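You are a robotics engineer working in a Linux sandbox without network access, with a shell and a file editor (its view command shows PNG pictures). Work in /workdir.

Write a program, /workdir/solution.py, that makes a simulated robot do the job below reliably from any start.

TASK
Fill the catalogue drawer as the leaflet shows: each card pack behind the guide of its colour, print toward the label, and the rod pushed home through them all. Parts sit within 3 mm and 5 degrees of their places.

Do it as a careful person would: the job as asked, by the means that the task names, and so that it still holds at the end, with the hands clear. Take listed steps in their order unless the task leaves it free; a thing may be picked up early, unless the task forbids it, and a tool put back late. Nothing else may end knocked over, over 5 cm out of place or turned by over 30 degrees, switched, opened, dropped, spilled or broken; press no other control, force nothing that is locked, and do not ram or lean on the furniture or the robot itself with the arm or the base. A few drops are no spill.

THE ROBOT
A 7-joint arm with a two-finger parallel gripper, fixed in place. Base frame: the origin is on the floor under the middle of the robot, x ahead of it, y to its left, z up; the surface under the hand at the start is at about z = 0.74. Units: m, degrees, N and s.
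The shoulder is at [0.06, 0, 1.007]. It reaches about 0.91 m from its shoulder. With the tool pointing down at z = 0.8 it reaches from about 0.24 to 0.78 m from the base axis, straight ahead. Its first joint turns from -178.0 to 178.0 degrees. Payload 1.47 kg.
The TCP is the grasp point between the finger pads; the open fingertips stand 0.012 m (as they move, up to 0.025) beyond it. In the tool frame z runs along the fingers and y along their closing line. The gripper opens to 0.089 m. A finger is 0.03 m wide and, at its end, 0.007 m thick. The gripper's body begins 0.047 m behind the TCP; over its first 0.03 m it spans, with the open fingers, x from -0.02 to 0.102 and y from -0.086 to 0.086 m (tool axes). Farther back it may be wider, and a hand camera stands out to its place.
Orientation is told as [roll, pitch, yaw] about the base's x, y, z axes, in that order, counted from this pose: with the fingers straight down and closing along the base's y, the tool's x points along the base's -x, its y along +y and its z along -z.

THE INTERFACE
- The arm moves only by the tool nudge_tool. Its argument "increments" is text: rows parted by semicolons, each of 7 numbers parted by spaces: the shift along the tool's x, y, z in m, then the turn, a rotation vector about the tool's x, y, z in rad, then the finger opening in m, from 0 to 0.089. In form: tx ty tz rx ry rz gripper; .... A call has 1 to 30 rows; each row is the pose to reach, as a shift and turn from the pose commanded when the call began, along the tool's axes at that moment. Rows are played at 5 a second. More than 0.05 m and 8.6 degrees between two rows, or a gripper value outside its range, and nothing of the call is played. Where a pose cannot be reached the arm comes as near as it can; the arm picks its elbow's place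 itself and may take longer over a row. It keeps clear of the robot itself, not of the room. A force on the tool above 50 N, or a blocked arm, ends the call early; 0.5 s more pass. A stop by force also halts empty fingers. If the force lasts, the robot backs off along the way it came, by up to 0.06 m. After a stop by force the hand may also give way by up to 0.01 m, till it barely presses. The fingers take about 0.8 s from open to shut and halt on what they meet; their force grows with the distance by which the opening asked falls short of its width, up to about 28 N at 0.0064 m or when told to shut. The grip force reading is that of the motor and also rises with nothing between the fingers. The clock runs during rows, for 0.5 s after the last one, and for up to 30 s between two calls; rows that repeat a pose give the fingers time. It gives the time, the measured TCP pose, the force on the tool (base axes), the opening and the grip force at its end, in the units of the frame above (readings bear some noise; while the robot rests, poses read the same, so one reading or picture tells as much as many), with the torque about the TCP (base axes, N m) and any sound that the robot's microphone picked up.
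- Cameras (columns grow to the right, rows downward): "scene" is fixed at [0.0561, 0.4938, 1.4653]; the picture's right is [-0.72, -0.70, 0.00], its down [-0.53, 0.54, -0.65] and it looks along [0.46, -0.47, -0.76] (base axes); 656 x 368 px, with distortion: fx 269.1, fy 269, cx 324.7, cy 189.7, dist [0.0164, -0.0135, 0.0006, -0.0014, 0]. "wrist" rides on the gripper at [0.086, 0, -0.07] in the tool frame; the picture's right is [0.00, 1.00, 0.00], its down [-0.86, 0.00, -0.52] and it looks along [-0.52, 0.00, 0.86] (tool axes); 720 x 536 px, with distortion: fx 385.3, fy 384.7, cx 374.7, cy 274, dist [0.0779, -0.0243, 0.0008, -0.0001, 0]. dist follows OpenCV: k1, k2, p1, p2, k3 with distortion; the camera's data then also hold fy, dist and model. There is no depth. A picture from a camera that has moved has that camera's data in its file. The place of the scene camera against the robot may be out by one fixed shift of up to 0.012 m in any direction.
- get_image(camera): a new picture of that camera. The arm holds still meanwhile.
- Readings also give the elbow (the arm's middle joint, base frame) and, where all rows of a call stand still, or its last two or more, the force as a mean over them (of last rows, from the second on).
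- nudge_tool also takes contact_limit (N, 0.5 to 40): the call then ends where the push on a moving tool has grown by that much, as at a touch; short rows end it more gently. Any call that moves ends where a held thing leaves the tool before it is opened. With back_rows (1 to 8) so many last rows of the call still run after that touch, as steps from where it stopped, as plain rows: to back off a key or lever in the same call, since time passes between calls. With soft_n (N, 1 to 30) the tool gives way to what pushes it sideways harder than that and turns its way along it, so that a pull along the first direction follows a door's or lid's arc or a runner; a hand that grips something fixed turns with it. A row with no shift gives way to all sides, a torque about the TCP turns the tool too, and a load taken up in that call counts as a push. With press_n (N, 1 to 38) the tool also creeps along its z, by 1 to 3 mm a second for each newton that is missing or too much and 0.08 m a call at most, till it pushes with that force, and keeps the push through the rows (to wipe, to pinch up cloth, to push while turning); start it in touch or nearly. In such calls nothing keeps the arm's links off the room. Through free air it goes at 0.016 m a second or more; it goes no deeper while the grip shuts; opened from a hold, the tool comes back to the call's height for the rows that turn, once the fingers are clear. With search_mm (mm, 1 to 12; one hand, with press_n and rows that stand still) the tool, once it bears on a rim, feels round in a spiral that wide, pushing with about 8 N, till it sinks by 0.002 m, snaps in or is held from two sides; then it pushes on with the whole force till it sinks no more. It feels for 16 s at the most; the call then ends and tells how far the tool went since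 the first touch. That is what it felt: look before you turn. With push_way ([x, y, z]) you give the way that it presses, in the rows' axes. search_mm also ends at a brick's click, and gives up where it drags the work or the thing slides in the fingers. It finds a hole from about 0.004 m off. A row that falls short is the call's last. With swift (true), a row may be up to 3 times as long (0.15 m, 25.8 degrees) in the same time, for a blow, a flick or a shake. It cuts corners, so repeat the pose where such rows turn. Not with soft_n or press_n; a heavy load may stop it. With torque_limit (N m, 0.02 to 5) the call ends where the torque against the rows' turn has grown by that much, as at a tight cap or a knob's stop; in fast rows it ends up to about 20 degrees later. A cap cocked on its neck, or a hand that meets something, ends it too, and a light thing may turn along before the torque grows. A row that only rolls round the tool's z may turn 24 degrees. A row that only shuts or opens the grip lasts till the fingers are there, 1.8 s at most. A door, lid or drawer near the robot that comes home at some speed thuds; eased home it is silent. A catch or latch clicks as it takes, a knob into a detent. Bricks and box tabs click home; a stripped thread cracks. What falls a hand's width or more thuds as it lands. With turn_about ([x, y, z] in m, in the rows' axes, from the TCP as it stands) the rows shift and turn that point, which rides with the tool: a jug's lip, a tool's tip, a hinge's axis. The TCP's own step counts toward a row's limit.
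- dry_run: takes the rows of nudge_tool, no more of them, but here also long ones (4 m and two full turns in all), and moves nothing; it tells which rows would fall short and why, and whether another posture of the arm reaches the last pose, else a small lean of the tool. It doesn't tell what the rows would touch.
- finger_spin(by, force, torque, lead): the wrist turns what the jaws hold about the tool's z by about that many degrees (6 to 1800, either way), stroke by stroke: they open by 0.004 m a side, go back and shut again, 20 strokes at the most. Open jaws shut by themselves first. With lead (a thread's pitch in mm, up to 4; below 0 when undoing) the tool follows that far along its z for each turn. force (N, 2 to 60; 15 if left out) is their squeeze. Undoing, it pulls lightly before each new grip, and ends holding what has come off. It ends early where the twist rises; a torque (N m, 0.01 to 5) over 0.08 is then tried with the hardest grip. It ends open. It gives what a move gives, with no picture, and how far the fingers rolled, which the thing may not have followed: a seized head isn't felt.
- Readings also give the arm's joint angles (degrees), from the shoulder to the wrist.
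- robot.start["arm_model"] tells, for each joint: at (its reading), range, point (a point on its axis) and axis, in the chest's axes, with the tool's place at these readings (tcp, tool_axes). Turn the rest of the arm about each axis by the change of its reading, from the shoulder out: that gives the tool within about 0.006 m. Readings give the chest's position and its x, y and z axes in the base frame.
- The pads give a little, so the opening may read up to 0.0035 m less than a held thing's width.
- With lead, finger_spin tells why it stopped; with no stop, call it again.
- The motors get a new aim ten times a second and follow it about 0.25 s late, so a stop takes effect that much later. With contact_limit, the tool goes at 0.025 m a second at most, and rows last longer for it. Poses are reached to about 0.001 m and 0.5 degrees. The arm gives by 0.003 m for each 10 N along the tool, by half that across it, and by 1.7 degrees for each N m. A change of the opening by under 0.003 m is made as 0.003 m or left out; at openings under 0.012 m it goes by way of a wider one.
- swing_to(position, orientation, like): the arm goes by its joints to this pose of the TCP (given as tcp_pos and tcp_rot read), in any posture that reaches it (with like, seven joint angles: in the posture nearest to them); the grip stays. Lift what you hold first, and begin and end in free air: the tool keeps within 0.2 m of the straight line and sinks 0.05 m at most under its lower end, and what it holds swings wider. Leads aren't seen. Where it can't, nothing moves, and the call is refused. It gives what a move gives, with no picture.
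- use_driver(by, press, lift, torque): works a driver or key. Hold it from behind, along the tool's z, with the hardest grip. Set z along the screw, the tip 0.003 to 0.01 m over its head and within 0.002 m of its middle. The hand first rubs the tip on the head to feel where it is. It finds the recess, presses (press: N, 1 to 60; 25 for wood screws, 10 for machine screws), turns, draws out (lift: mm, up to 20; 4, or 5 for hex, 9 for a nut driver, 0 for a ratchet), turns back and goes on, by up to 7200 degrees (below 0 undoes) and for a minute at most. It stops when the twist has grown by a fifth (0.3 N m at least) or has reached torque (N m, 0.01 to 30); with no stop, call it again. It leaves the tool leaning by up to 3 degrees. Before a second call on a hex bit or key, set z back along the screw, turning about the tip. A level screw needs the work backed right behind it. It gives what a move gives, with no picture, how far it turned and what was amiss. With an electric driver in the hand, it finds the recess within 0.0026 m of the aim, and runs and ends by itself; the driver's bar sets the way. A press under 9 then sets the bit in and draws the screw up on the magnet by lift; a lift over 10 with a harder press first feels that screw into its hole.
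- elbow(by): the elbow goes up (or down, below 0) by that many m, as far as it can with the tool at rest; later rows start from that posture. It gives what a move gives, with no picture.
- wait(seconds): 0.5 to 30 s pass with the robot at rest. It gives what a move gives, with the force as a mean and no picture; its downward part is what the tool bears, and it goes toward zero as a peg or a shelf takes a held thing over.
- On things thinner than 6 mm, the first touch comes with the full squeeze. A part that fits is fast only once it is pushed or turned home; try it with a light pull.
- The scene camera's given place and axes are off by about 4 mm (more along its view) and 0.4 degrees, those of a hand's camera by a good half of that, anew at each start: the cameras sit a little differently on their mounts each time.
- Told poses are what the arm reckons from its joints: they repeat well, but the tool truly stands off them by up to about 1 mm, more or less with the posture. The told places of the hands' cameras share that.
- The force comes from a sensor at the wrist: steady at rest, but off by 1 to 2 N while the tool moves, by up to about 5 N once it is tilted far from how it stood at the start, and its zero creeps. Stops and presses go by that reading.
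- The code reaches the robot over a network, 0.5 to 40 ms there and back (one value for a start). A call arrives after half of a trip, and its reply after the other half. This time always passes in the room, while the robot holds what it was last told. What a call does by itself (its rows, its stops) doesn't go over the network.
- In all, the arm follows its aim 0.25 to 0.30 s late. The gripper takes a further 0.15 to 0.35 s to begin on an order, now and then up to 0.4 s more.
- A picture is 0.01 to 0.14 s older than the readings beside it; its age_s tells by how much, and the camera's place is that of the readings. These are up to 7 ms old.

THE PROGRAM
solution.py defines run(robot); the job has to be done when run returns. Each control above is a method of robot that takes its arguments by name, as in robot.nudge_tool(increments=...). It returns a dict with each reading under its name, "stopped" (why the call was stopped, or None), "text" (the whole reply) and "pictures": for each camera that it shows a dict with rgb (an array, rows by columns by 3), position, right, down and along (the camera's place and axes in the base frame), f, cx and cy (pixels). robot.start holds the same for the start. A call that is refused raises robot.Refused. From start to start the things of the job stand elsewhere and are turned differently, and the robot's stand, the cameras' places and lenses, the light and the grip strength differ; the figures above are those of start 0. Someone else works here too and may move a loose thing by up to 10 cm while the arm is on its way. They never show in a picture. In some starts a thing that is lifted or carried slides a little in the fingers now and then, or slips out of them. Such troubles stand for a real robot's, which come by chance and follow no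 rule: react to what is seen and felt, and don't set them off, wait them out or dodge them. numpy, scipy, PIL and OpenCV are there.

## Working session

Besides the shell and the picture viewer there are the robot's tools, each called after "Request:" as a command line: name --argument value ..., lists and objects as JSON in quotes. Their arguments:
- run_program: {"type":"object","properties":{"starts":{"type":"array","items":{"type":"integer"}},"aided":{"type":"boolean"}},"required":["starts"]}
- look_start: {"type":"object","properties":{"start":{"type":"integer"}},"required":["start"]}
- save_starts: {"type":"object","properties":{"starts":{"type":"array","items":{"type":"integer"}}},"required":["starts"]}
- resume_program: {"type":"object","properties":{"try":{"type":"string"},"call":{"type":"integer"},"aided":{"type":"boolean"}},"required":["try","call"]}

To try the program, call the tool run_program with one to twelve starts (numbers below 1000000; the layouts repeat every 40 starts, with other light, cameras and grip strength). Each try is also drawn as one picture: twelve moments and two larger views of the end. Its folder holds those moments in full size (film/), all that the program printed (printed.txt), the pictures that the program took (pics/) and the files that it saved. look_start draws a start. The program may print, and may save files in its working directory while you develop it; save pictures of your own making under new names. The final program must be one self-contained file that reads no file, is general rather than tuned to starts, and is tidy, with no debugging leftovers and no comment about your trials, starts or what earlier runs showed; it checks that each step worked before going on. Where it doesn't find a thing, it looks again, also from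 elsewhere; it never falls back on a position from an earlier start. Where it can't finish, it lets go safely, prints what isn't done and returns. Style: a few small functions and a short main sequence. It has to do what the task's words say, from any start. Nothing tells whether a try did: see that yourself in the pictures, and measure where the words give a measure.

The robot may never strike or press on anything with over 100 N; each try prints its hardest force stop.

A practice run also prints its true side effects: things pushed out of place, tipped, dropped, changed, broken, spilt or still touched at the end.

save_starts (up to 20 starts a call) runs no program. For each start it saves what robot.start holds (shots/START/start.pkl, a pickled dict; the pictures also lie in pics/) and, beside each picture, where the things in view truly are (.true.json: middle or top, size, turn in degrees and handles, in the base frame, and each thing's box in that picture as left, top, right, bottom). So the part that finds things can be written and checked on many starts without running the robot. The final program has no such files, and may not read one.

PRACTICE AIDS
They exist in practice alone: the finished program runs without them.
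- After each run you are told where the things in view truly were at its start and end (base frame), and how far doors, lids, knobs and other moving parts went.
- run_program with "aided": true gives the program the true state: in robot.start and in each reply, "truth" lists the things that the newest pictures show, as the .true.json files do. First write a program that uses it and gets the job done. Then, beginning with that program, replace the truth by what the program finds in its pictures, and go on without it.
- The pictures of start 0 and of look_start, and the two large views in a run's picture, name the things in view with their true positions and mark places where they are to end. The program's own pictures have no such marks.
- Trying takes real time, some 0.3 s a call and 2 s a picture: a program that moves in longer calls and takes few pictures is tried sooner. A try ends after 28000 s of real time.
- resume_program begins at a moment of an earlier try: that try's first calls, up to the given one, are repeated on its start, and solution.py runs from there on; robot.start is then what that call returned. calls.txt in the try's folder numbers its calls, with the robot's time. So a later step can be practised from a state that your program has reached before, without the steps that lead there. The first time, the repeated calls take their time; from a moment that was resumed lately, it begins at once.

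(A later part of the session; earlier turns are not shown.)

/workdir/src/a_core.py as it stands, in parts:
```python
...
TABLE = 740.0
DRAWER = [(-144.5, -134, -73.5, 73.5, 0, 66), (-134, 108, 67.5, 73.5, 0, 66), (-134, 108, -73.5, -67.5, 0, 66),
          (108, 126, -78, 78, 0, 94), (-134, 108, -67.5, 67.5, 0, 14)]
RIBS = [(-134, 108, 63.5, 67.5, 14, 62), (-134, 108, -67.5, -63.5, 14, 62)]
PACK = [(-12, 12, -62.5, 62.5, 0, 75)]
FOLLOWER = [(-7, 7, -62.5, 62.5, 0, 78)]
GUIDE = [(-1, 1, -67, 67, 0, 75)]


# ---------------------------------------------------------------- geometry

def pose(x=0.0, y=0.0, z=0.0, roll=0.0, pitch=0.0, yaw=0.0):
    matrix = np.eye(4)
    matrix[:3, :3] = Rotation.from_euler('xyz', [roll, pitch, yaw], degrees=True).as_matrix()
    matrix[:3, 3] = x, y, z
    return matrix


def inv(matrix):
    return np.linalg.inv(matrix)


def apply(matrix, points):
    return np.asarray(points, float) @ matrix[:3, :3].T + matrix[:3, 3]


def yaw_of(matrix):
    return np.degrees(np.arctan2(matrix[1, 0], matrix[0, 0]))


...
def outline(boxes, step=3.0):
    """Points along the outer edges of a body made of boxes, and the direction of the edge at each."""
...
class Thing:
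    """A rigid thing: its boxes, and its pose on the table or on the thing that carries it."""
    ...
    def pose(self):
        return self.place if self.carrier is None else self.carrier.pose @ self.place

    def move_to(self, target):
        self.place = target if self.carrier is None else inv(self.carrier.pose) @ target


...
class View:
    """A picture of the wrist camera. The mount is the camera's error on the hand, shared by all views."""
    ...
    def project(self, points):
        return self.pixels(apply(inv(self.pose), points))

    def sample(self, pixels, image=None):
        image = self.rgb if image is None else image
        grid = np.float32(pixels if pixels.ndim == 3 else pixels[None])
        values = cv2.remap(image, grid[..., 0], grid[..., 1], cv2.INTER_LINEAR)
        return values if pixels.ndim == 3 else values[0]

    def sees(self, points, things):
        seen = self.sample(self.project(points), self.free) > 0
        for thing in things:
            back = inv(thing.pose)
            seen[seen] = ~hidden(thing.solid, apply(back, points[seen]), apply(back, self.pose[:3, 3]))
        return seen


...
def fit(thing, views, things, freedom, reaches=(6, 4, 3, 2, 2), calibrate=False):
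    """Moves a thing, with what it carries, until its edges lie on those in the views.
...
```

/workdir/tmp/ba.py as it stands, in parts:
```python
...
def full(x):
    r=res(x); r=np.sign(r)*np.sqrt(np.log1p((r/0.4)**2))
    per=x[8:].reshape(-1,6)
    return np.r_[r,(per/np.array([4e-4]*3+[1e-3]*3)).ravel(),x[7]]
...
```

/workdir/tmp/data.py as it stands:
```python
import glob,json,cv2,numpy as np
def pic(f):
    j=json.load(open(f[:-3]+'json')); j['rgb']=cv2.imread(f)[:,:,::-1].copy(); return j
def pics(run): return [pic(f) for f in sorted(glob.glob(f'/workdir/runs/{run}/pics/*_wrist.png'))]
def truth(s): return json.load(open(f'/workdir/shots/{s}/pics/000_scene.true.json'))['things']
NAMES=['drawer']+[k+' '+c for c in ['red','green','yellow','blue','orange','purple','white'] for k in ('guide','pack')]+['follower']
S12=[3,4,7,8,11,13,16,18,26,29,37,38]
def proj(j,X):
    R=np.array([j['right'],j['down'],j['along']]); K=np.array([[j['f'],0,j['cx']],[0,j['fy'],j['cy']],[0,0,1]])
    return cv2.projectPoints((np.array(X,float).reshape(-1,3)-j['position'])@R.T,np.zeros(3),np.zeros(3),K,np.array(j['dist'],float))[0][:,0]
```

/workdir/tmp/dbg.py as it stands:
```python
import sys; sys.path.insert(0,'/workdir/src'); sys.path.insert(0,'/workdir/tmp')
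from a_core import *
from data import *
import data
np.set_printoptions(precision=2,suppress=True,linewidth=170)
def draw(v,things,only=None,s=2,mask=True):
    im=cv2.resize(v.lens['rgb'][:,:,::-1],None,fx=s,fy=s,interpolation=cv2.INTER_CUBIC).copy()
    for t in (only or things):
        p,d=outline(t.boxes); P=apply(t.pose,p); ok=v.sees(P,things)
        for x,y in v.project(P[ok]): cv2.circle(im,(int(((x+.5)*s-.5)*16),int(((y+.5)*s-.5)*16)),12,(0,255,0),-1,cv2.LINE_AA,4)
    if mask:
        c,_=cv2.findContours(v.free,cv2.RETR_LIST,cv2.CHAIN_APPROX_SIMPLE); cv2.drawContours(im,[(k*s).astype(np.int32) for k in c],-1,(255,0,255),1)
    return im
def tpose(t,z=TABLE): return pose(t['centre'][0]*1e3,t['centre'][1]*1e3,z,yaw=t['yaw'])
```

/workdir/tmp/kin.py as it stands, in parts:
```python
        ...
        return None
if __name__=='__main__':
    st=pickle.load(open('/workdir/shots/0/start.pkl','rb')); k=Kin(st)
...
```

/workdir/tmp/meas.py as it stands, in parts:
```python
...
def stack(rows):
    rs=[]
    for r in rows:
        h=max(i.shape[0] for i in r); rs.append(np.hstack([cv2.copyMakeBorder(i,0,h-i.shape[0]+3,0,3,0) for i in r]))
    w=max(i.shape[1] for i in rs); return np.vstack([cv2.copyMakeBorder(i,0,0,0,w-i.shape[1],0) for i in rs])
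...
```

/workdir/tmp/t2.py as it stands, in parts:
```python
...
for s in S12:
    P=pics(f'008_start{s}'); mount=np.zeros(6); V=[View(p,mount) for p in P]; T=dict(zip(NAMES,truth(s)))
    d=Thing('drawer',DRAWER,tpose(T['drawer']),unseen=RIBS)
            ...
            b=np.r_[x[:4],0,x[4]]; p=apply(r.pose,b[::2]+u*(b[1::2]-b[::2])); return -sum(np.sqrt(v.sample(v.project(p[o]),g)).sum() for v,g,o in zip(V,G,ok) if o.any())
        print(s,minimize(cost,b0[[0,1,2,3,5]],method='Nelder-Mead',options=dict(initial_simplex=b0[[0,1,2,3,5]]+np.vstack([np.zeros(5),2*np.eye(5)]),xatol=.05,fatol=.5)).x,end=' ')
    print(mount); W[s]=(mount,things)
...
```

View /workdir/tmp/a.png

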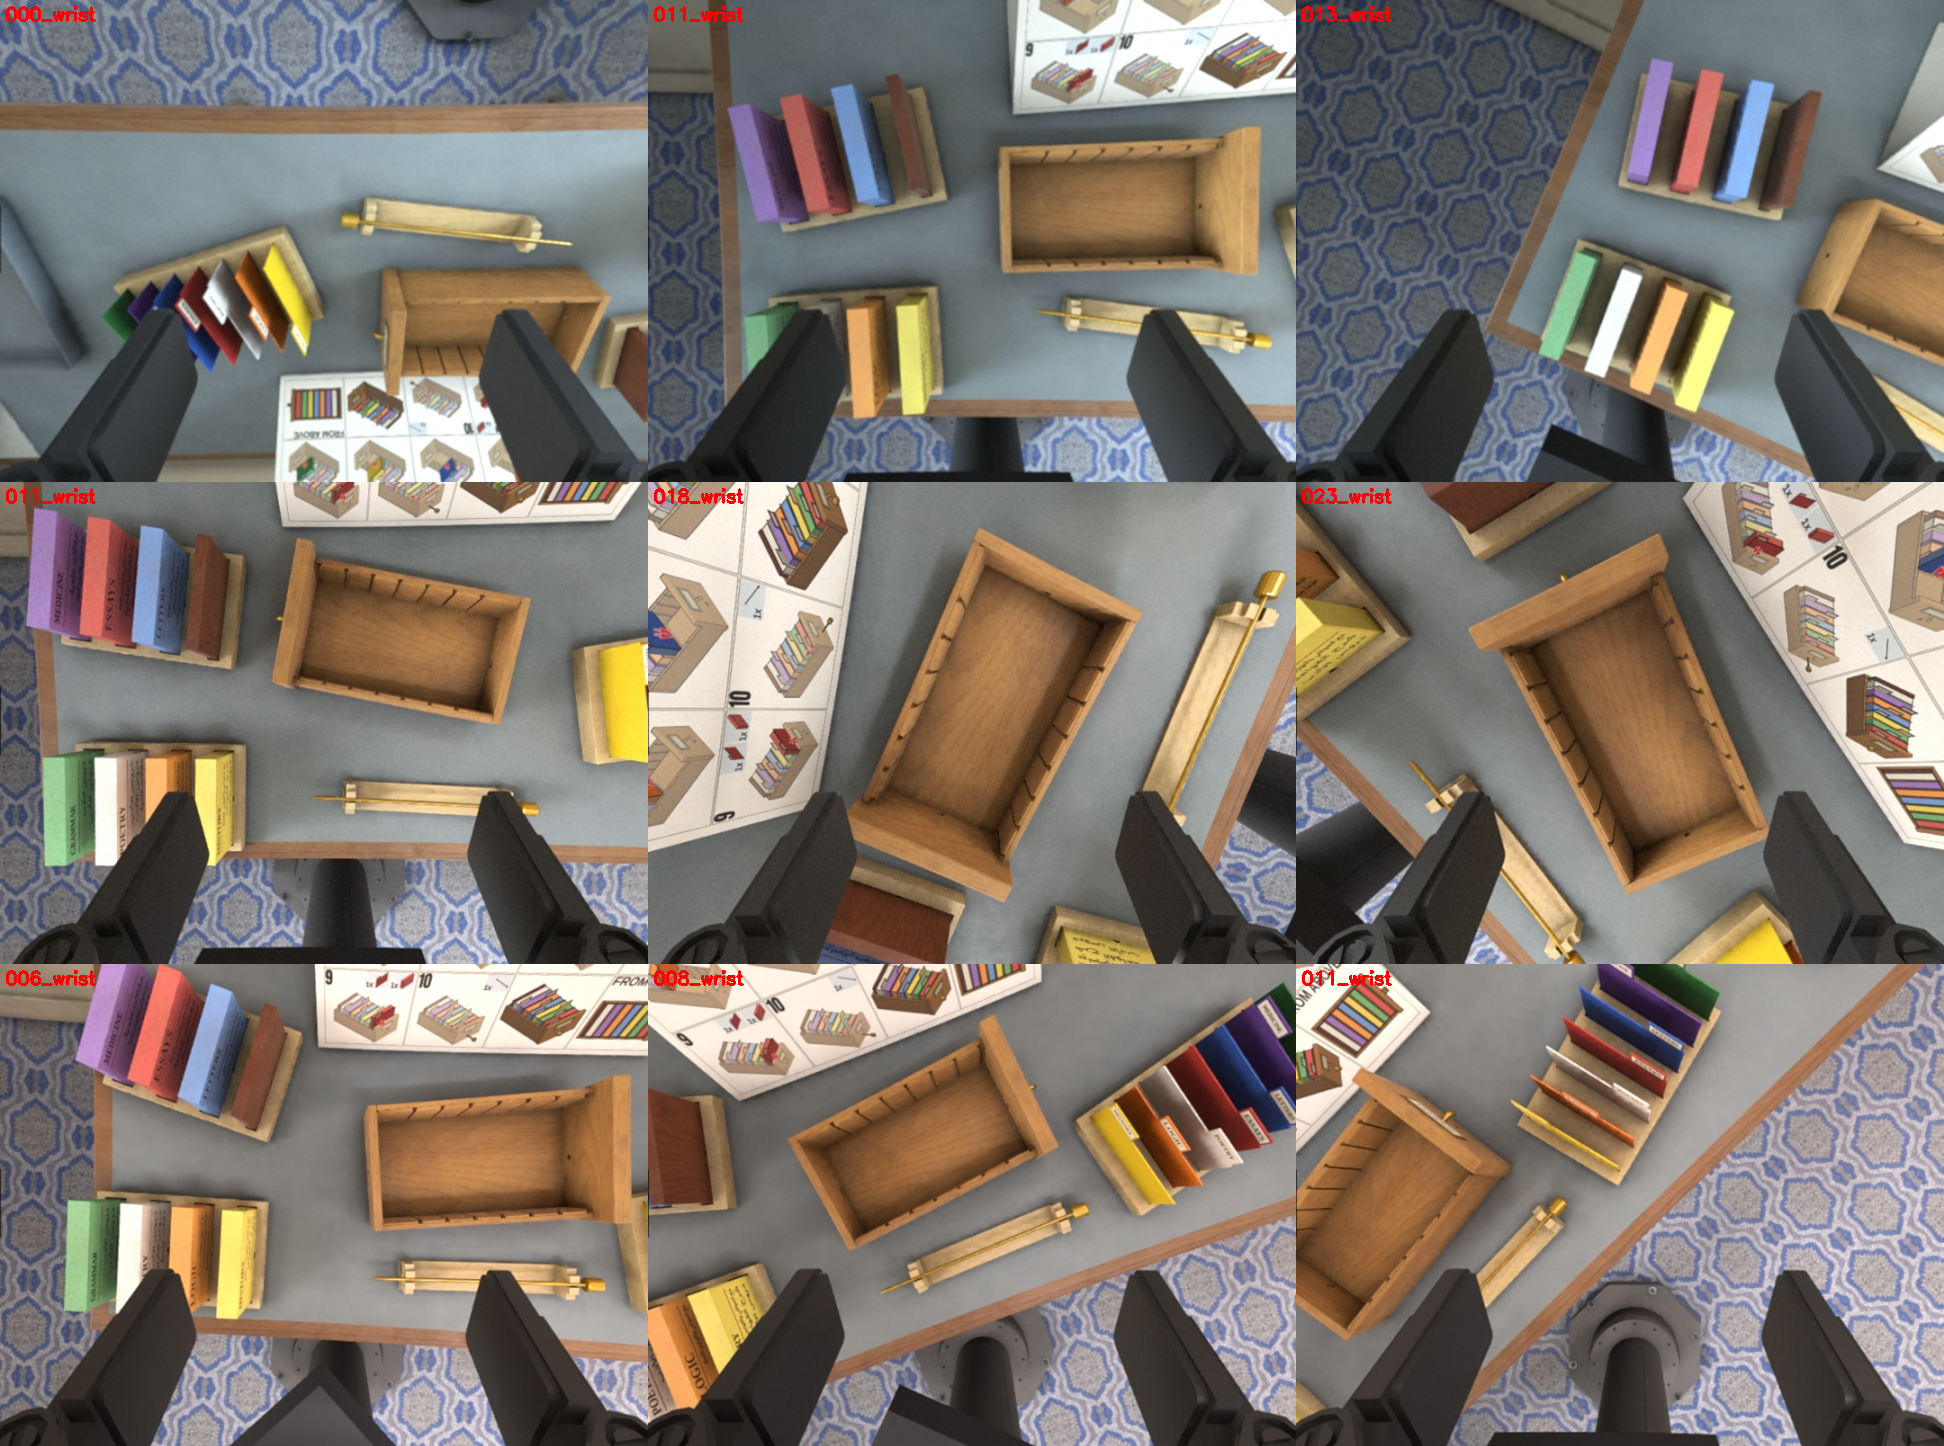

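```bash
cd /workdir/tmp; cat > t3.py <<'EOF'
from dbg import *
import pickle
from scipy.optimize import minimize
W=pickle.load(open('W.pkl','rb'))
def rect(v,T,ur,vr,s=2,step=20):
    u=np.arange(*ur,1/s); w=np.arange(vr[1],vr[0],-1/s); U,Wv=np.meshgrid(u,w); P=np.dstack([U,Wv,0*U])
    px=v.project(apply(T,P)); im=v.sample(px,v.lens['rgb'][:,:,::-1].copy()); ov=im.copy()
    for t in range(int(np.ceil(ur[0]/step))*step,int(ur[1]),step): x=int((t-ur[0])*s); cv2.line(ov,(x,0),(x,9999),(255,255,0),1); cv2.putText(im,str(t),(x+1,10),0,.35,(0,0,255)); cv2.putText(ov,str(t),(x+1,10),0,.35,(0,0,255))
    for t in range(int(np.ceil(vr[0]/step))*step,int(vr[1]),step): y=int((vr[1]-t)*s); cv2.line(ov,(0,y),(9999,y),(255,255,0),1); cv2.putText(im,str(t),(0,y-1),0,.35,(0,0,255)); cv2.putText(ov,str(t),(0,y-1),0,.35,(0,0,255))
    return cv2.addWeighted(im,.7,ov,.3,0)
def ray(v,px):
    L=v.lens; K=np.array([[L['f'],0,L['cx']],[0,L['fy'],L['cy']],[0,0,1]]); n=cv2.undistortPoints(np.array([[px]],float),K,np.array(L['dist'],float))[0,0]; return v.pose[:3,3],v.pose[:3,:3]@np.r_[n,1]
def onz(v,px,z):
    o,d=ray(v,px); return o+d*(TABLE+z-o[2])/d[2]
if __name__=='__main__':
    s=18; V=[View(p,W[s][0]) for p in pics(f'008_start{s}')]
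    a=onz(V[3],(283/.9,(527-482)/.9),0); b=onz(V[3],(615/.9,(519-482)/.9),0); print(a,b,np.linalg.norm(a-b))
    def T(x): return pose(*((a+b)/2+[x[0],0,0]),yaw=np.degrees(np.arctan2(*(b-a)[1::-1]))+x[1])@pose(roll=x[2])
    U,Wv=np.meshgrid(np.arange(-150,150.),np.arange(5,90.)); P=np.dstack([U,Wv,0*U])
    def cost(x):
        c=0; S=[(v.sample(v.project(apply(T(x),P))).mean(2),v.sample(v.project(apply(T(x),P)),v.free)>0) for v in (V[3],V[6],V[7],V[8],V[2],V[4])]
        S=[(cv2.GaussianBlur(g,(0,0),1.5)-cv2.GaussianBlur(g,(0,0),6),cv2.erode(m.astype(np.uint8),np.ones((15,15)))>0) for g,m in S]
        for i in range(len(S)):
            for j in range(i): m=S[i][1]&S[j][1]; c-=(S[i][0]*S[j][0])[m].sum()
        return c
    r=min((minimize(cost,[0,0,t],method='Nelder-Mead',options=dict(initial_simplex=np.array([0,0,t])+np.vstack([np.zeros(3),np.diag([2,1,3])]))) for t in (55,65,75)),key=lambda r:r.fun); print(r.x,r.fun,T(r.x)[:3,3])
    ims=[rect(v,T(r.x),(-240,240),(-30,200),s=1.5) for v in (V[3],V[6],V[8],V[0])]
    k=onz(V[6],((1270-648)/.9,(597-482)/.9),32); t=onz(V[3],(316/.9,(797-482)/.9),32); print(k,t,np.linalg.norm(k-t))
    Tr=pose(*k[:2],TABLE,yaw=np.degrees(np.arctan2(*(k-t)[1::-1])))
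    r2=[rect(v,Tr@pose(z=z),(-280,40),(-35,35),s=4.5,step=10) for v,z in ((V[6],32),(V[6],6),(V[7],32),(V[7],6))]
    cv2.imwrite('a.png',np.vstack([np.hstack(ims[:2]),np.hstack(ims[2:])]+r2))
EOF
python t3.py
```

```text
[781.65  74.28 740.  ] [ 784.17 -351.96  740.  ] 426.24868584196497
[-8.38 -0.31 56.39] -481.6856384277344 [ 774.53 -138.84  740.  ]
[ 410.42 -234.19  772.  ] [426.21  29.81 772.  ] 264.46459304633044
```

View /workdir/tmp/a.png

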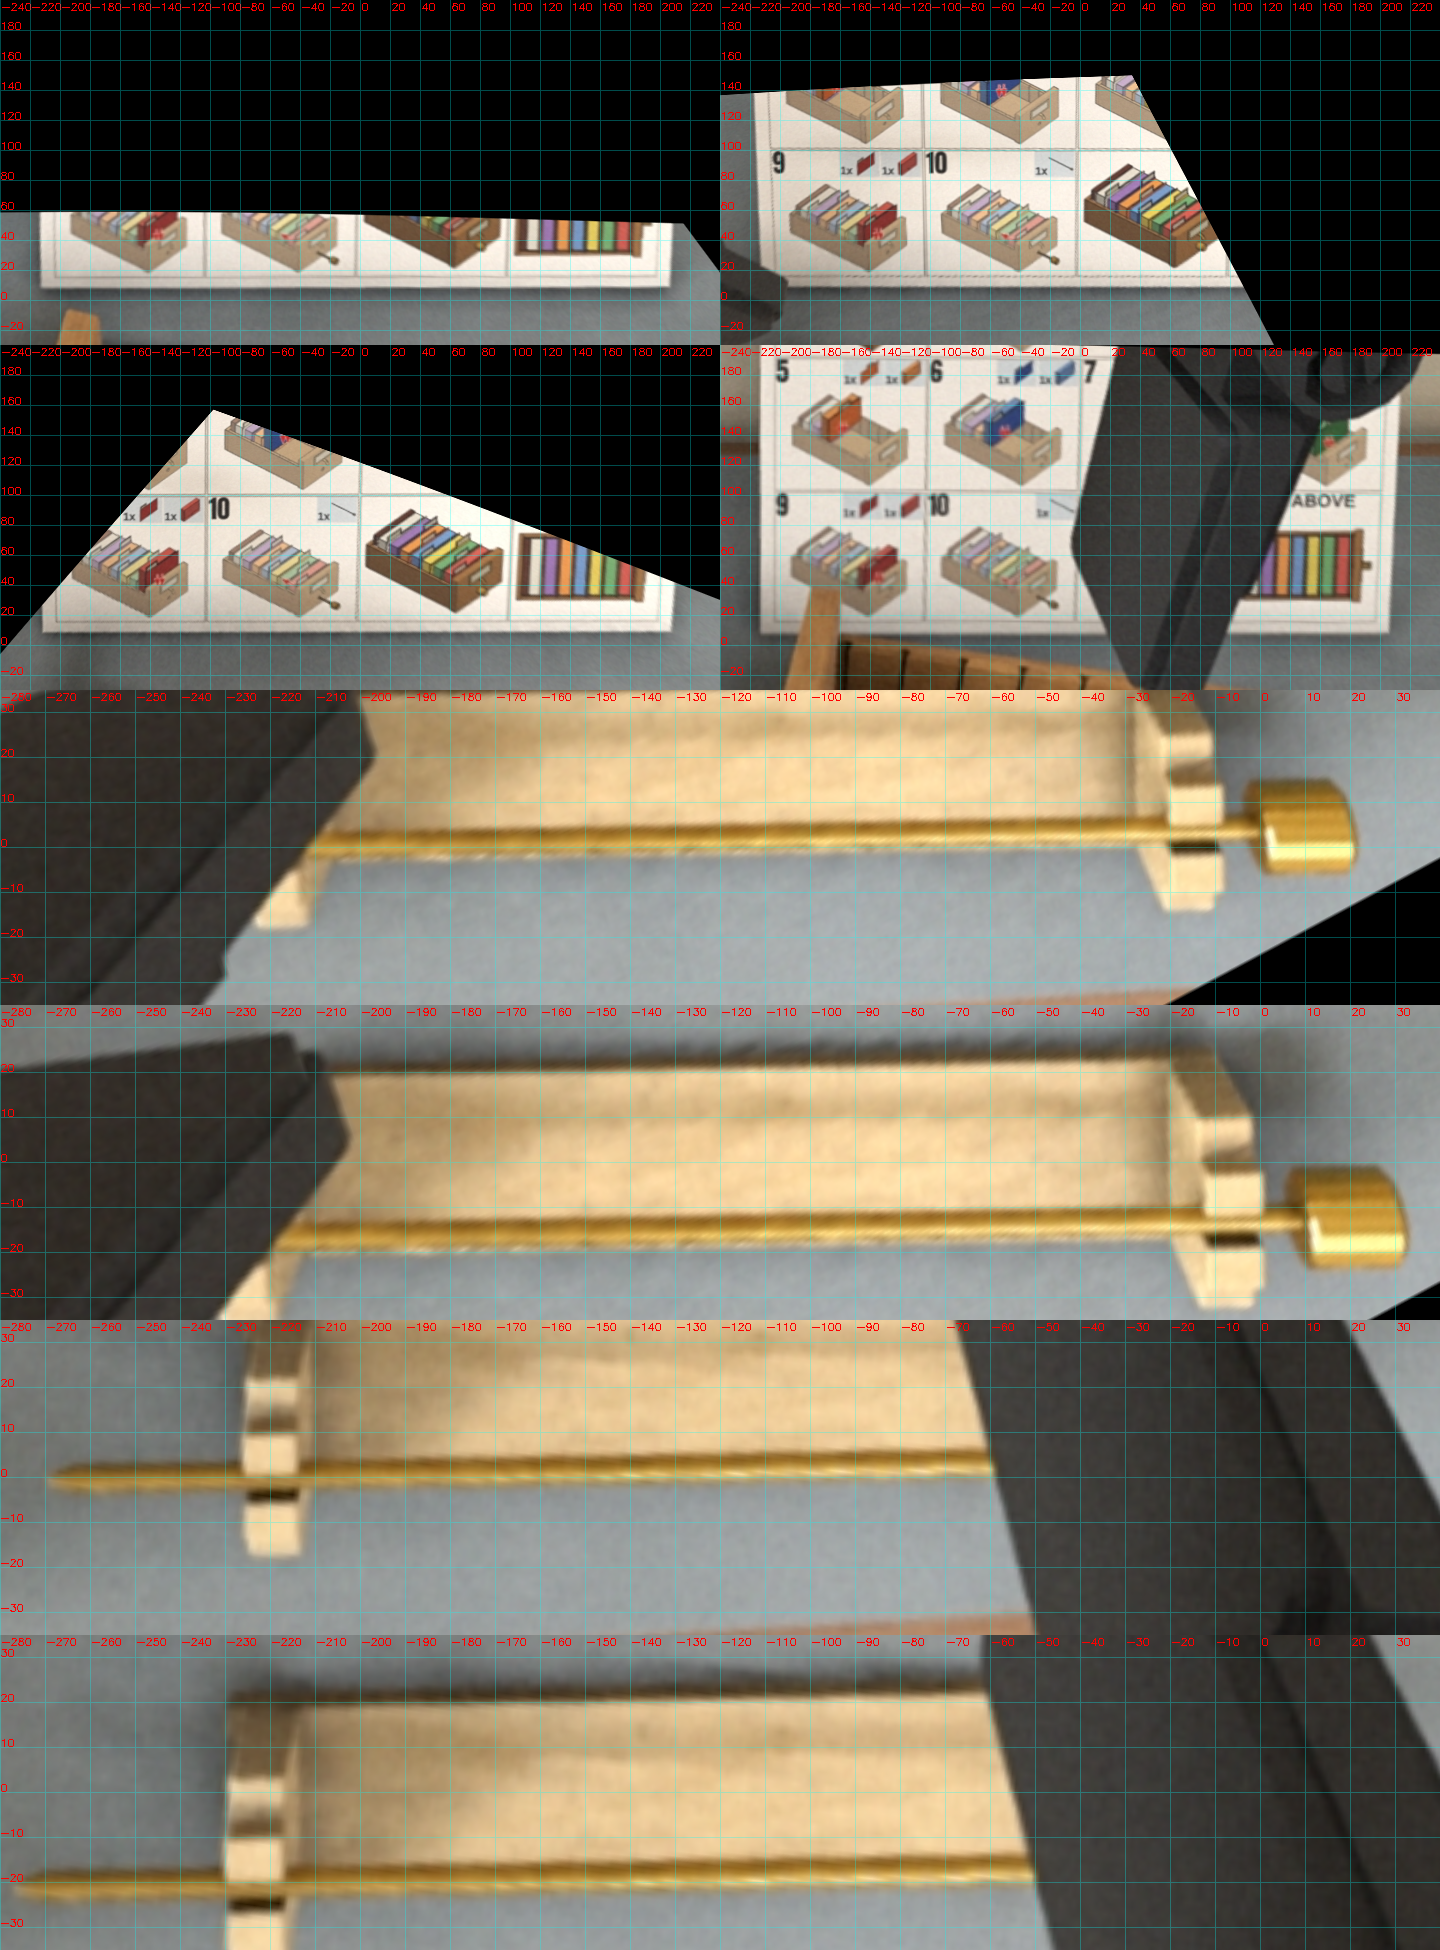

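```bash
cd /workdir/src; python - <<'EOF'
s=open('a_core.py').read()
s=s.replace("""GUIDE = [(-1, 1, -67, 67, 0, 75)]
""","""GUIDE = [(-1, 1, -67, 67, 0, 75)]
PACK_STAND = [(-108, 108, -72, 72, 0, 18)]
GUIDE_STAND = [(-126, 126, -75.5, 75.5, 0, 26)]
ROD = [(-272, 0, -2.2, 2.2, -0.3, 0.3), (0, 20, -9, 9, -0.3, 0.3)]
REST = [(-228, -9, -20, 20, 0, 6), (-228, -216, -20, 20, 6, 29), (-21, -9, -20, 20, 6, 29)]
LEAFLET = [(-210, 210, 12 * i, 170, 20 * i, 20 * i + 27) for i in range(13)]

# The leaflet's order, from the back of the drawer to its label, with the place of each guide's tab.
TABS = {'white': -42, 'purple': 42, 'orange': 0, 'blue': -42, 'yellow': 42, 'green': 0, 'red': -42}
# Hue and saturation of the packs and of the guides.
PACK_COLOURS = {'white': (30, 0.05), 'purple': (275, 0.3), 'orange': (30, 0.6), 'blue': (219, 0.35),
                'yellow': (51, 0.54), 'green': (115, 0.3), 'red': (5, 0.55), 'follower': (15, 0.5)}
GUIDE_COLOURS = {'white': (25, 0.2), 'purple': (270, 0.5), 'orange': (23, 0.78), 'blue': (224, 0.6),
                 'yellow': (47, 0.82), 'green': (120, 0.48), 'red': (3, 0.7)}
CELL = 3.0
GRID = np.stack(np.meshgrid(np.arange(-50, 1050, CELL), np.arange(-850, 950, CELL)), -1)
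""")
open('a_core.py','w').write(s)
EOF
cat > b_find.py <<'EOF'
from a_core import *


def hsv(rgb):
    return cv2.cvtColor(np.float32(rgb ** 2).reshape(-1, 1, 3), cv2.COLOR_RGB2HSV).reshape(rgb.shape)


def edge_field(image):
    """The strength and direction of edges, as complex numbers with twice the angle of the edge's normal."""
    slope = (cv2.Sobel(image, -1, 1, 0) + 1j * cv2.Sobel(image, -1, 0, 1)) / 8
    field = (slope ** 2).sum(-1)
    return field / (np.abs(field) + 0.02 ** 2)


def paleness(image):
    _, saturation, value = hsv(image).transpose(2, 0, 1)
    return (saturation < 0.25) * value


def top_view(views, height, feature):
    """A feature of the pictures, laid on the level plane at a height and averaged over the views."""
    total, count = 0, 0.5
    points = np.dstack([GRID, np.full(GRID.shape[:2], TABLE + height)])
    for view in views:
        pixels = view.project(points)
        seen = cv2.erode(view.sample(pixels, view.free), np.ones((3, 3)))
        total, count = total + seen * feature(view.sample(pixels)), count + seen
    return total / count


def best_place(layers, allowed):
    """The pose on the table at which the layers, each (map, points, weights, order of the angle), agree best."""
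    best, place = -np.inf, None
    images = [cv2.GaussianBlur(np.float32(np.dstack([m.real, m.imag])), (0, 0), 0.8) for m, *_ in layers]
    for yaw in range(0, 360, 3):
        score = 0
        for image, (_, points, weights, order) in zip(images, layers):
            cells = np.rint(apply(pose(yaw=yaw), points)[:, :2] / CELL).astype(int)
            low, high = np.minimum(cells.min(0), 0), np.maximum(cells.max(0), 0)
            kernel = np.zeros((high - low + 1)[::-1], complex)
            np.add.at(kernel, tuple((cells - low).T[::-1]), weights * np.exp(1j * order * np.radians(yaw)))
            for channel, part in enumerate((kernel.real, kernel.imag)[:1 + (order > 0)]):
                score = score + cv2.filter2D(image[..., channel], -1, np.float32(part), anchor=tuple(map(int, -low)),
                                             borderType=cv2.BORDER_CONSTANT)
        peak = np.unravel_index(np.argmax(np.where(allowed, score, -np.inf)), allowed.shape)
        if score[peak] > best:
            best, place = score[peak], pose(*GRID[peak], TABLE, yaw=yaw)
    return place, best


def family(thing, things):
    return [t for t in things if t is thing or t.carrier is thing]


def search(thing, views, things, allowed):
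    """Finds a thing, with what it carries, by its level edges."""
    edges = [(inv(thing.pose) @ t.pose, *outline(t.boxes)) for t in family(thing, things)]
    points = np.vstack([apply(place, p) for place, p, _ in edges])
    directions = np.vstack([d @ place[:3, :3].T for place, _, d in edges])
    heights = np.where(np.abs(directions[:, 2]) < 0.5, 4 * np.round(points[:, 2] / 4), 0)
    levels = [heights == h for h in np.unique(heights) if h > 7 and np.sum(heights == h) > 40]
    weights = -(directions[:, 0] + 1j * directions[:, 1]) ** 2 / np.sum(levels)
    layers = [(top_view(views, points[on, 2].mean(), edge_field), points[on], weights[on], 2) for on in levels]
    place, score = best_place(layers, allowed)
    thing.move_to(place)
    return score


def find_leaflet(views):
    points = np.array([(x, y, 0) for x in range(-225, 226, 3) for y in range(-15, 30, 3)])
    paper = (np.abs(points[:, 0]) < 210) & (points[:, 1] >= 0)
    weights = np.where(paper, 1 / paper.sum(), -1 / (~paper).sum())
    return best_place([(top_view(views, 10, paleness), points, weights, 0)], np.ones(GRID.shape[:2], bool))
EOF
cat > /workdir/tmp/t4.py <<'EOF'
from dbg import *
from b_find import *
import time
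def rack(boxes,part,n,pitch):
    r=Thing('rack',boxes,pose(z=TABLE)); return [r]+[Thing('p',part,pose((i-(n-1)/2)*pitch,0,6),r) for i in range(n)]
for s in S12[:int(sys.argv[1])]:
    P=pics(f'008_start{s}'); mount=np.zeros(6); V=[View(p,mount) for p in P[:6]]; T=dict(zip(NAMES,truth(s))); t0=time.time()
    allowed=np.ones(GRID.shape[:2],bool); out=[]; allt=[]
    d=Thing('drawer',DRAWER,pose(z=TABLE),unseen=RIBS); rest=Thing('rest',REST,pose(z=TABLE))
    for th in ([d],rack(GUIDE_STAND,GUIDE,7,36),rack(PACK_STAND,PACK,4,56),rack(PACK_STAND,PACK,4,56),[rest,Thing('rod',ROD,pose(z=32),rest)]):
        sc=search(th[0],V,th,allowed); p=th[0].pose.copy(); q=fit(th[0],V,th,(5,5,0,0,0,3),reaches=(8,6,4,3,2)); allt+=th
        allowed&=np.linalg.norm(GRID-p[:2,3],axis=2)>110
        out.append('%.2f %.2f (%d %d %d)'%(sc,q,*th[0].pose[:2,3],yaw_of(th[0].pose)))
    L,sc=find_leaflet(V)
    tr=[np.mean([T[n]['centre'][:2] for n in ns],0)*1e3 for ns in (['drawer'],['guide red'],['pack yellow','pack green'],['follower','pack purple'])]
    print(s,*out,'L %.2f'%sc,L[:2,3],round(yaw_of(L)),'|',np.array(tr).astype(int).tolist(),T['drawer']['yaw'],round(time.time()-t0,1))
EOF
cd /workdir/tmp; python t4.py 12
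```

```text
3 0.54 0.44 (632 -35 -75) 0.54 0.56 (561 -369 62) 0.47 0.51 (420 271 89) 0.41 0.54 (668 284 72) 0.52 0.65 (396 -163 -110) L 0.38 [ 358. -391.] -90 | [[630, -39], [561, -371], [421, 273], [669, 284]] -75.0 32.2
4 0.56 0.51 (568 -52 -101) 0.61 0.56 (448 -412 81) 0.47 0.78 (381 262 94) 0.43 0.65 (620 260 96) 0.52 0.55 (348 -211 -100) L 0.41 [1048. -394.] 90 | [[570, -52], [449, -413], [382, 262], [621, 262]] -102.0 32.3
7 0.50 0.42 (705 17 -108) 0.56 0.59 (544 -345 68) 0.46 0.73 (470 358 88) 0.38 0.60 (658 359 80) 0.50 0.59 (510 -153 -75) L 0.35 [ 403. -523.] -90 | [[710, 16], [548, -348], [475, 360], [663, 361]] -108.0 29.9
8 0.55 0.46 (561 19 -108) 0.54 0.68 (394 -368 99) 0.43 0.77 (339 357 95) 0.41 0.64 (549 342 96) 0.54 0.72 (366 -104 -68) L 0.43 [1048.  -49.] 90 | [[557, 19], [395, -370], [341, 357], [551, 340]] -109.0 29.8
11 0.54 0.30 (571 -160 -86) 0.44 0.29 (524 -488 108) 0.44 0.48 (384 170 93) 0.40 0.45 (628 172 101) 0.52 0.75 (399 -328 -96) L 0.48 [ 301. -163.] -90 | [[566, -162], [535, -518], [386, 171], [629, 173]] -88.0 30.9
13 0.56 0.50 (571 -83 -79) 0.56 0.51 (422 -419 74) 0.46 0.61 (384 246 89) 0.43 0.51 (607 234 120) 0.50 0.61 (403 -179 -80) L 0.40 [304. -73.] -90 | [[576, -85], [425, -422], [388, 247], [611, 234]] -80.0 29.4
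16 0.53 0.46 (676 -93 -65) 0.52 0.48 (546 -421 120) 0.47 0.53 (486 214 98) 0.38 0.44 (707 246 72) 0.52 0.62 (447 -191 -93) L 0.42 [1048.  116.] 90 | [[678, -93], [548, -420], [488, 214], [709, 247]] -65.0 30.1
18 0.61 0.59 (624 -64 78) 0.52 0.57 (562 -444 98) 0.48 0.63 (424 238 89) 0.40 0.56 (681 239 82) 0.54 0.58 (414 -234 -92) L 0.42 [ 355. -388.] -90 | [[624, -64], [564, -443], [423, 239], [681, 239]] 79.0 30.1
26 0.50 0.46 (685 -119 -88) 0.50 0.41 (608 -464 56) 0.49 0.67 (473 233 90) 0.44 0.55 (655 214 98) 0.54 0.63 (514 -221 -74) L 0.41 [1048. -274.] 90 | [[684, -123], [602, -463], [473, 230], [655, 212]] -88.0 30.2
29 0.56 0.61 (475 0 91) 0.56 0.67 (461 -338 88) 0.47 0.60 (344 334 90) 0.43 0.54 (556 306 78) 0.52 0.66 (336 -130 -84) L 0.35 [  82. -679.] -45 | [[478, 0], [464, -340], [346, 335], [559, 308]] 91.0 29.8
37 0.59 0.50 (522 305 -38) 0.57 0.52 (697 21 149) 0.31 0.71 (152 483 134) 0.30 0.67 (346 643 118) 0.53 0.55 (515 103 -42) L 0.45 [ 658. -160.] -45 | [[523, 305], [697, 23], [155, 480], [347, 640]] -38.0 30.6
38 0.53 0.45 (679 11 -82) 0.59 0.46 (527 -379 91) 0.47 0.59 (490 265 87) 0.31 0.44 (729 320 91) 0.53 0.54 (489 -189 -81) L 0.43 [1048. -181.] 90 | [[680, 12], [529, -379], [491, 267], [730, 321]] -83.0 30.9
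```

```bash
cd /workdir/src; sed -i 's/^CELL = 3.0/CELL = 4.0/; s/^GRID = .*/GRID = np.stack(np.meshgrid(np.arange(-300, 1140, CELL), np.arange(-960, 960, CELL)), -1)/' a_core.py
cat > b_find.py <<'EOF'
from a_core import *


def hsv(rgb):
    return cv2.cvtColor(np.float32(rgb ** 2).reshape(-1, 1, 3), cv2.COLOR_RGB2HSV).reshape(rgb.shape)


def edge_field(view, pixels):
    """The strength and direction of edges, as complex numbers with twice the angle of the edge's normal."""
    image = view.sample(pixels, cv2.GaussianBlur(view.rgb, (0, 0), 1))
    slope = (cv2.Sobel(image, -1, 1, 0) + 1j * cv2.Sobel(image, -1, 0, 1)) / 8
    field = (slope ** 2).sum(-1)
    return field / (np.abs(field) + 0.025 ** 2)


def whiteness(view, pixels):
    darkest = view.rgb.min(2)
    return np.clip(5 * (view.sample(pixels, darkest) / np.median(darkest) - 1.1), 0, 1)


def top_view(views, height, feature):
    """A feature of the pictures, laid on the level plane at a height and averaged over the views."""
    total, count = 0, 0.5
    points = np.dstack([GRID, np.full(GRID.shape[:2], TABLE + height)])
    for view in views:
        pixels = view.project(points)
        seen = cv2.erode(view.sample(pixels, view.free), np.ones((3, 3)))
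        total, count = total + seen * feature(view, pixels), count + seen
    return total / count


def best_place(layers, allowed):
    """The pose on the table at which the layers, each (map, points, weights, order of the angle), agree best."""
    best, place = -np.inf, None
    spectra = [fft.fft2(np.complex64(layer[0])) for layer in layers]
    for yaw in range(0, 360, 3):
        product = 0
        for spectrum, (_, points, weights, order) in zip(spectra, layers):
            kernel = np.zeros(allowed.shape, np.complex64)
            columns, rows = np.rint(apply(pose(yaw=yaw), points)[:, :2] / CELL).astype(int).T
            np.add.at(kernel, (rows, columns), weights * np.exp(1j * order * np.radians(yaw)))
            product = product + spectrum * fft.fft2(kernel).conj()
        score = np.where(allowed, fft.ifft2(product).real, -np.inf)
        peak = np.unravel_index(np.argmax(score), score.shape)
        if score[peak] > best:
            best, place = score[peak], pose(*GRID[peak], TABLE, yaw=yaw)
    return place, best


def family(thing, things):
    return [t for t in things if t is thing or t.carrier is thing]


def search(thing, views, things, allowed):
    """Finds a thing, with what it carries, by its level edges."""
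    edges = [(inv(thing.pose) @ t.pose, *outline(t.boxes)) for t in family(thing, things)]
    points = np.vstack([apply(place, p) for place, p, _ in edges])
    directions = np.vstack([d @ place[:3, :3].T for place, _, d in edges])
    heights = np.where(np.abs(directions[:, 2]) < 0.5, 4 * np.round(points[:, 2] / 4), 0)
    levels = [heights == h for h in np.unique(heights) if h > 7 and np.sum(heights == h) > 40]
    weights = -(directions[:, 0] + 1j * directions[:, 1]) ** 2 / np.sum(levels)
    layers = [(top_view(views, points[on, 2].mean(), edge_field), points[on], weights[on], 2) for on in levels]
    place, score = best_place(layers, allowed)
    thing.move_to(place)
    return score


def find_leaflet(views):
    points = np.array([(x, y, 0) for x in range(-228, 229, 4) for y in range(-16, 32, 4)])
    paper = (np.abs(points[:, 0]) < 210) & (points[:, 1] >= 0)
    weights = np.where(paper, 1 / paper.sum(), -1 / (~paper).sum())
    return best_place([(top_view(views, 10, whiteness), points, weights, 0)], np.ones(GRID.shape[:2], bool))
EOF
cd ../tmp; python t4.py 12
```

```text
3 0.62 0.44 (631 -36 -74) 0.54 0.56 (561 -369 62) 0.53 0.51 (420 271 89) 0.46 0.54 (668 284 72) 0.51 0.66 (396 -163 -110) L 0.50 [ 760. -100.] -90 | [[630, -39], [561, -371], [421, 273], [669, 284]] -75.0 4.4
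4 0.62 0.50 (569 -52 -101) 0.62 0.56 (448 -412 81) 0.50 0.78 (381 262 94) 0.48 0.65 (620 260 96) 0.51 0.52 (348 -211 -100) L 0.61 [748. -56.] -93 | [[570, -52], [449, -413], [382, 262], [621, 262]] -102.0 4.4
7 0.56 0.43 (706 17 -108) 0.57 0.59 (544 -345 68) 0.51 0.73 (470 358 88) 0.42 0.59 (658 359 80) 0.49 0.61 (509 -150 -75) L 0.41 [404.  12.] -90 | [[710, 16], [548, -348], [475, 360], [663, 361]] -108.0 4.3
8 0.63 0.46 (560 19 -108) 0.55 0.67 (394 -368 99) 0.49 0.77 (339 357 95) 0.47 0.65 (549 342 96) 0.53 0.72 (366 -104 -68) L 0.60 [1136.  -92.] 90 | [[557, 19], [395, -370], [341, 357], [551, 340]] -109.0 4.0
11 0.60 0.33 (570 -160 -90) 0.46 0.29 (524 -487 108) 0.49 0.48 (384 170 93) 0.44 0.44 (628 173 101) 0.51 0.75 (399 -328 -96) L 0.63 [ 704. -244.] -87 | [[566, -162], [535, -518], [386, 171], [629, 173]] -88.0 4.0
13 0.60 0.36 (576 -81 -80) 0.58 0.50 (421 -419 74) 0.52 0.61 (384 246 89) 0.47 0.51 (607 234 120) 0.48 0.62 (403 -178 -80) L 0.60 [ 740. -136.] -87 | [[576, -85], [425, -422], [388, 247], [611, 234]] -80.0 4.0
16 0.57 0.47 (676 -93 -65) 0.54 0.47 (546 -421 120) 0.53 0.52 (486 214 98) 0.42 0.44 (707 247 72) 0.50 0.62 (447 -191 -93) L 0.47 [840.  40.] -90 | [[678, -93], [548, -420], [488, 214], [709, 247]] -65.0 4.3
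18 0.68 0.59 (624 -64 78) 0.53 0.57 (562 -444 98) 0.53 0.63 (424 238 89) 0.44 0.56 (681 239 82) 0.53 0.56 (414 -235 -92) L 0.59 [ 776. -136.] -90 | [[624, -64], [564, -443], [423, 239], [681, 239]] 79.0 4.1
26 0.59 0.47 (685 -119 -88) 0.51 0.42 (609 -466 56) 0.54 0.68 (473 233 90) 0.47 0.56 (655 214 98) 0.53 0.64 (514 -221 -74) L 0.49 [ 824. -144.] -96 | [[684, -123], [602, -463], [473, 230], [655, 212]] -88.0 4.4
29 0.63 0.37 (478 0 89) 0.56 0.67 (461 -338 88) 0.51 0.60 (344 334 90) 0.48 0.54 (556 306 78) 0.51 0.66 (336 -129 -84) L 0.52 [656. -72.] -93 | [[478, 0], [464, -340], [346, 335], [559, 308]] 91.0 4.4
37 0.66 0.49 (523 305 -38) 0.57 0.49 (698 21 149) 0.33 0.67 (346 643 118) 0.32 0.71 (152 483 134) 0.52 0.55 (515 103 -42) L 0.56 [620. 412.] -45 | [[523, 305], [697, 23], [155, 480], [347, 640]] -38.0 4.4
38 0.60 0.45 (679 11 -82) 0.59 0.48 (526 -379 91) 0.51 0.59 (490 265 87) 0.34 0.46 (730 320 91) 0.50 0.52 (490 -194 -80) L 0.54 [ 848. -100.] -90 | [[680, 12], [529, -379], [491, 267], [730, 321]] -83.0 4.3
```

```bash
cd /workdir/tmp; python - <<'EOF'
import pickle,numpy as np
st=pickle.load(open('/workdir/shots/0/start.pkl','rb')); print(st['arm_model']); print(st.keys())
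EOF
cat > t5.py <<'EOF'
from dbg import *
from b_find import *
import pickle,collections
W=pickle.load(open('W.pkl','rb'))
def patch(xs,ys,zs): return np.stack(np.meshgrid(xs,ys,zs),-1).reshape(-1,3)
C=collections.defaultdict(list); PR=[]
for s in S12:
    mount,things=W[s]; V=[View(p,mount) for p in pics(f'008_start{s}')]
    for t in things:
        if not t.carrier: continue
        b=t.boxes[0]
        pts=patch([-1.1,1.1],np.linspace(-60,60,13),[64,68,72]) if t.name[0]=='g' else patch([-3,0,3],np.linspace(-55,55,13),[b[5]+.1])
        P=apply(t.pose,pts)
        for v in V[1:]:
            ok=v.sees(P,things)
            if ok.sum()>15:
                C[t.name].append(hsv(np.median(v.sample(v.project(P[ok])),0)))
    row=[]
    for r in things:
        if r.name=='rack' and r.boxes[0][5]==18:
            ev={1:[],-1:[]}
            for t in family(r,things):
                if t.name[:4]!='pack': continue
                for side in (1,-1):
                    P=apply(t.pose,patch([12.1*side],np.arange(-45,45,1.),np.arange(50,70,2.)))
                    for v in V[:6]:
                        d=apply(inv(t.pose),v.pose[:3,3])-[0,0,60]
                        ok=v.sees(P,things)
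                        if ok.mean()>.8 and side*d[0]/np.linalg.norm(d)>0.2:
                            g=v.sample(v.project(P)).mean(1).reshape(90,10); ev[side].append(np.median(np.abs(g-cv2.blur(g,(1,15)))[ok.reshape(90,10)])/g.mean()*100)
            row.append({k:(len(x),np.round(np.percentile(x,[0,50,100]),1).tolist()) if x else None for k,x in ev.items()})
    print(s,row)
for k,v in C.items():
    v=np.array(v); v[:,0]=(v[:,0]+40)%360-40; print(k,len(v),*np.percentile(v,[1,10,50,90,99],axis=0).T)
EOF
python t5.py
```

```text
{'at': [-37.94, -1.67, -0.88, 112.34, -0.05, 69.35, 141.12], 'range': [[-175.0, 175.0], [-116.0, 118.0], [-175.0, 175.0], [-3.0, 181.0], [-175.0, 175.0], [-95.0, 178.0], [-175.0, 175.0]], 'point': [[0.06, 0.0, 0.0], [0.06, 0.0, 0.0], [0.0532, 0.0053, 0.2929], [0.0941, -0.0276, 0.2944], [0.3651, -0.2457, 0.246], [0.3651, -0.2457, 0.246], [0.4243, -0.2933, 0.149]], 'axis': [[0.0, 0.0, 1.0], [0.6149, 0.7886, 0.0], [-0.023, 0.018, 0.9996], [0.627, 0.779, 0.0005], [0.729, -0.5865, -0.353], [0.6268, 0.7792, -0.0003], [-0.0005, 0.0, -1.0]], 'slides': [False, False, False, False, False, False, False], 'tcp': [0.4242, -0.2933, -0.0008], 'tool_axes': [[-1.0, -0.0012, 0.0005], [-0.0012, 1.0, 0.0], [-0.0005, 0.0, -1.0]]}
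dict_keys(['stopped', 'text', 'time_s', 'tcp_pos', 'tcp_rot', 'force', 'ft_torque', 'width', 'gripper_force', 'joint angles', 'elbow', 'chest position', 'chest axes', 'pictures', 'arm_model'])
3 [{1: (5, [0.5, 0.9, 1.0]), -1: (2, [1.1, 1.1, 1.2])}, {1: (5, [0.7, 0.8, 1.0]), -1: None}]
4 [{1: (1, [0.9, 0.9, 0.9]), -1: (2, [1.0, 1.2, 1.4])}, {1: (4, [0.7, 0.9, 0.9]), -1: (2, [0.8, 0.8, 0.8])}]
7 [{1: (6, [0.3, 0.8, 1.3]), -1: (1, [2.2, 2.2, 2.2])}, {1: (3, [0.6, 1.0, 1.2]), -1: None}]
8 [{1: (2, [1.0, 1.0, 1.0]), -1: (1, [3.2, 3.2, 3.2])}, {1: (7, [1.1, 1.3, 1.4]), -1: (1, [3.3, 3.3, 3.3])}]
11 [{1: (2, [0.4, 0.5, 0.7]), -1: (2, [0.1, 0.6, 1.2])}, {1: (3, [0.8, 0.8, 0.8]), -1: (3, [0.1, 0.7, 1.6])}]
13 [{1: (1, [0.6, 0.6, 0.6]), -1: (2, [1.4, 1.6, 1.7])}, {1: (3, [0.6, 0.9, 1.0]), -1: (3, [0.1, 0.4, 0.4])}]
16 [{1: (4, [0.7, 0.7, 0.9]), -1: (4, [0.2, 1.4, 2.2])}, {1: (7, [0.6, 0.9, 1.1]), -1: None}]
18 [{1: (6, [0.5, 0.9, 1.0]), -1: (1, [1.2, 1.2, 1.2])}, {1: (5, [0.8, 0.9, 1.0]), -1: None}]
26 [{1: (4, [0.5, 0.6, 0.8]), -1: (1, [1.7, 1.7, 1.7])}, {1: (3, [0.7, 0.7, 0.8]), -1: (2, [0.2, 0.6, 1.1])}]
29 [{1: (1, [0.8, 0.8, 0.8]), -1: (3, [0.7, 1.3, 1.9])}, {1: (5, [0.6, 0.8, 0.9]), -1: None}]
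37 [{1: (2, [0.4, 0.6, 0.7]), -1: None}, {1: (3, [0.6, 0.6, 0.8]), -1: None}]
38 [{1: (4, [0.4, 0.5, 0.9]), -1: (2, [0.9, 1.3, 1.7])}, {1: (2, [0.7, 0.8, 0.9]), -1: None}]
guide white 42 [ 18.19  21.33  24.91  31.63 183.85] [0.02 0.11 0.23 0.29 0.32] [0.43 0.5  0.58 0.66 0.76]
guide purple 36 [256.78 261.51 271.79 279.96 300.47] [0.29 0.38 0.51 0.54 0.56] [0.24 0.26 0.34 0.41 0.57]
guide orange 44 [20.2  20.73 22.38 24.61 26.93] [0.63 0.72 0.79 0.86 0.87] [0.45 0.5  0.58 0.7  0.76]
guide blue 37 [221.28 221.84 224.6  228.81 237.91] [0.35 0.42 0.56 0.67 0.7 ] [0.23 0.3  0.39 0.5  0.58]
guide yellow 53 [34.14 36.31 43.93 51.98 59.94] [0.65 0.71 0.83 0.88 0.89] [0.48 0.51 0.68 0.95 1.  ]
guide green 33 [ 73.59 111.11 117.66 127.99 133.09] [0.35 0.4  0.48 0.51 0.53] [0.21 0.23 0.26 0.33 0.49]
guide red 39 [ 0.59  2.51  5.12  9.1  10.24] [0.52 0.57 0.65 0.75 0.76] [0.36 0.39 0.46 0.56 0.61]
pack yellow 25 [46.56 46.95 51.11 55.11 59.41] [0.45 0.47 0.52 0.57 0.58] [0.75 0.81 0.91 1.   1.  ]
pack orange 28 [27.27 27.97 30.26 32.07 33.51] [0.53 0.54 0.58 0.63 0.63] [0.8  0.85 0.91 1.   1.  ]
pack white 29 [ 23.76  27.65  41.21 181.89 188.46] [0.01 0.02 0.09 0.12 0.13] [0.75 0.84 0.89 1.   1.  ]
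pack green 31 [100.32 101.29 107.57 130.15 133.98] [0.27 0.27 0.29 0.31 0.31] [0.6  0.65 0.71 0.81 0.88]
follower 53 [11.69 14.19 16.33 17.66 18.27] [0.36 0.45 0.54 0.59 0.6 ] [0.34 0.39 0.44 0.5  0.54]
pack blue 41 [214.56 216.47 217.93 221.55 222.41] [0.29 0.3  0.32 0.41 0.43] [0.61 0.69 0.77 0.89 0.99]
pack red 43 [4.44 4.97 7.09 8.3  8.84] [0.48 0.5  0.58 0.59 0.59] [0.66 0.71 0.8  0.92 0.99]
pack purple 37 [260.73 262.08 283.76 290.54 293.81] [0.26 0.27 0.29 0.33 0.33] [0.55 0.59 0.7  0.81 0.92]
```

```bash
cd /workdir/tmp; cat > t6.py <<'EOF'
from dbg import *
from b_find import *
import pickle,collections
W=pickle.load(open('W.pkl','rb'))
rows=[]
for s in (3,7,8,37):
    mount,things=W[s]; V=[View(p,mount) for p in pics(f'008_start{s}')]
    for side in (1,-1):
        ims=[]
        for t in things:
            if t.name[:4]!='pack': continue
            Y,Z=np.meshgrid(np.arange(-62,62,1.)*side,np.arange(75,25,-1.)); P=apply(t.pose,np.dstack([0*Y+12.1*side,Y,Z]))
            for v in V[:6]+V[9:10]:
                d=apply(inv(t.pose),v.pose[:3,3])-[0,0,60]; ok=v.sees(P.reshape(-1,3),things).reshape(Y.shape)
                if ok[:25].mean()>.8 and side*d[0]/np.linalg.norm(d)>0.2:
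                    im=v.sample(v.project(P),v.lens['rgb'][:,:,::-1].copy()); im[~ok]//=3; ims.append(im)
        ims=(ims+[np.zeros((50,124,3),np.uint8)]*12)[:12]; rows.append(np.hstack(ims))
cv2.imwrite('a.png',cv2.resize(np.vstack(rows),None,fx=1.25,fy=1.25))
EOF
python t6.py
```

```text
(no output)
```

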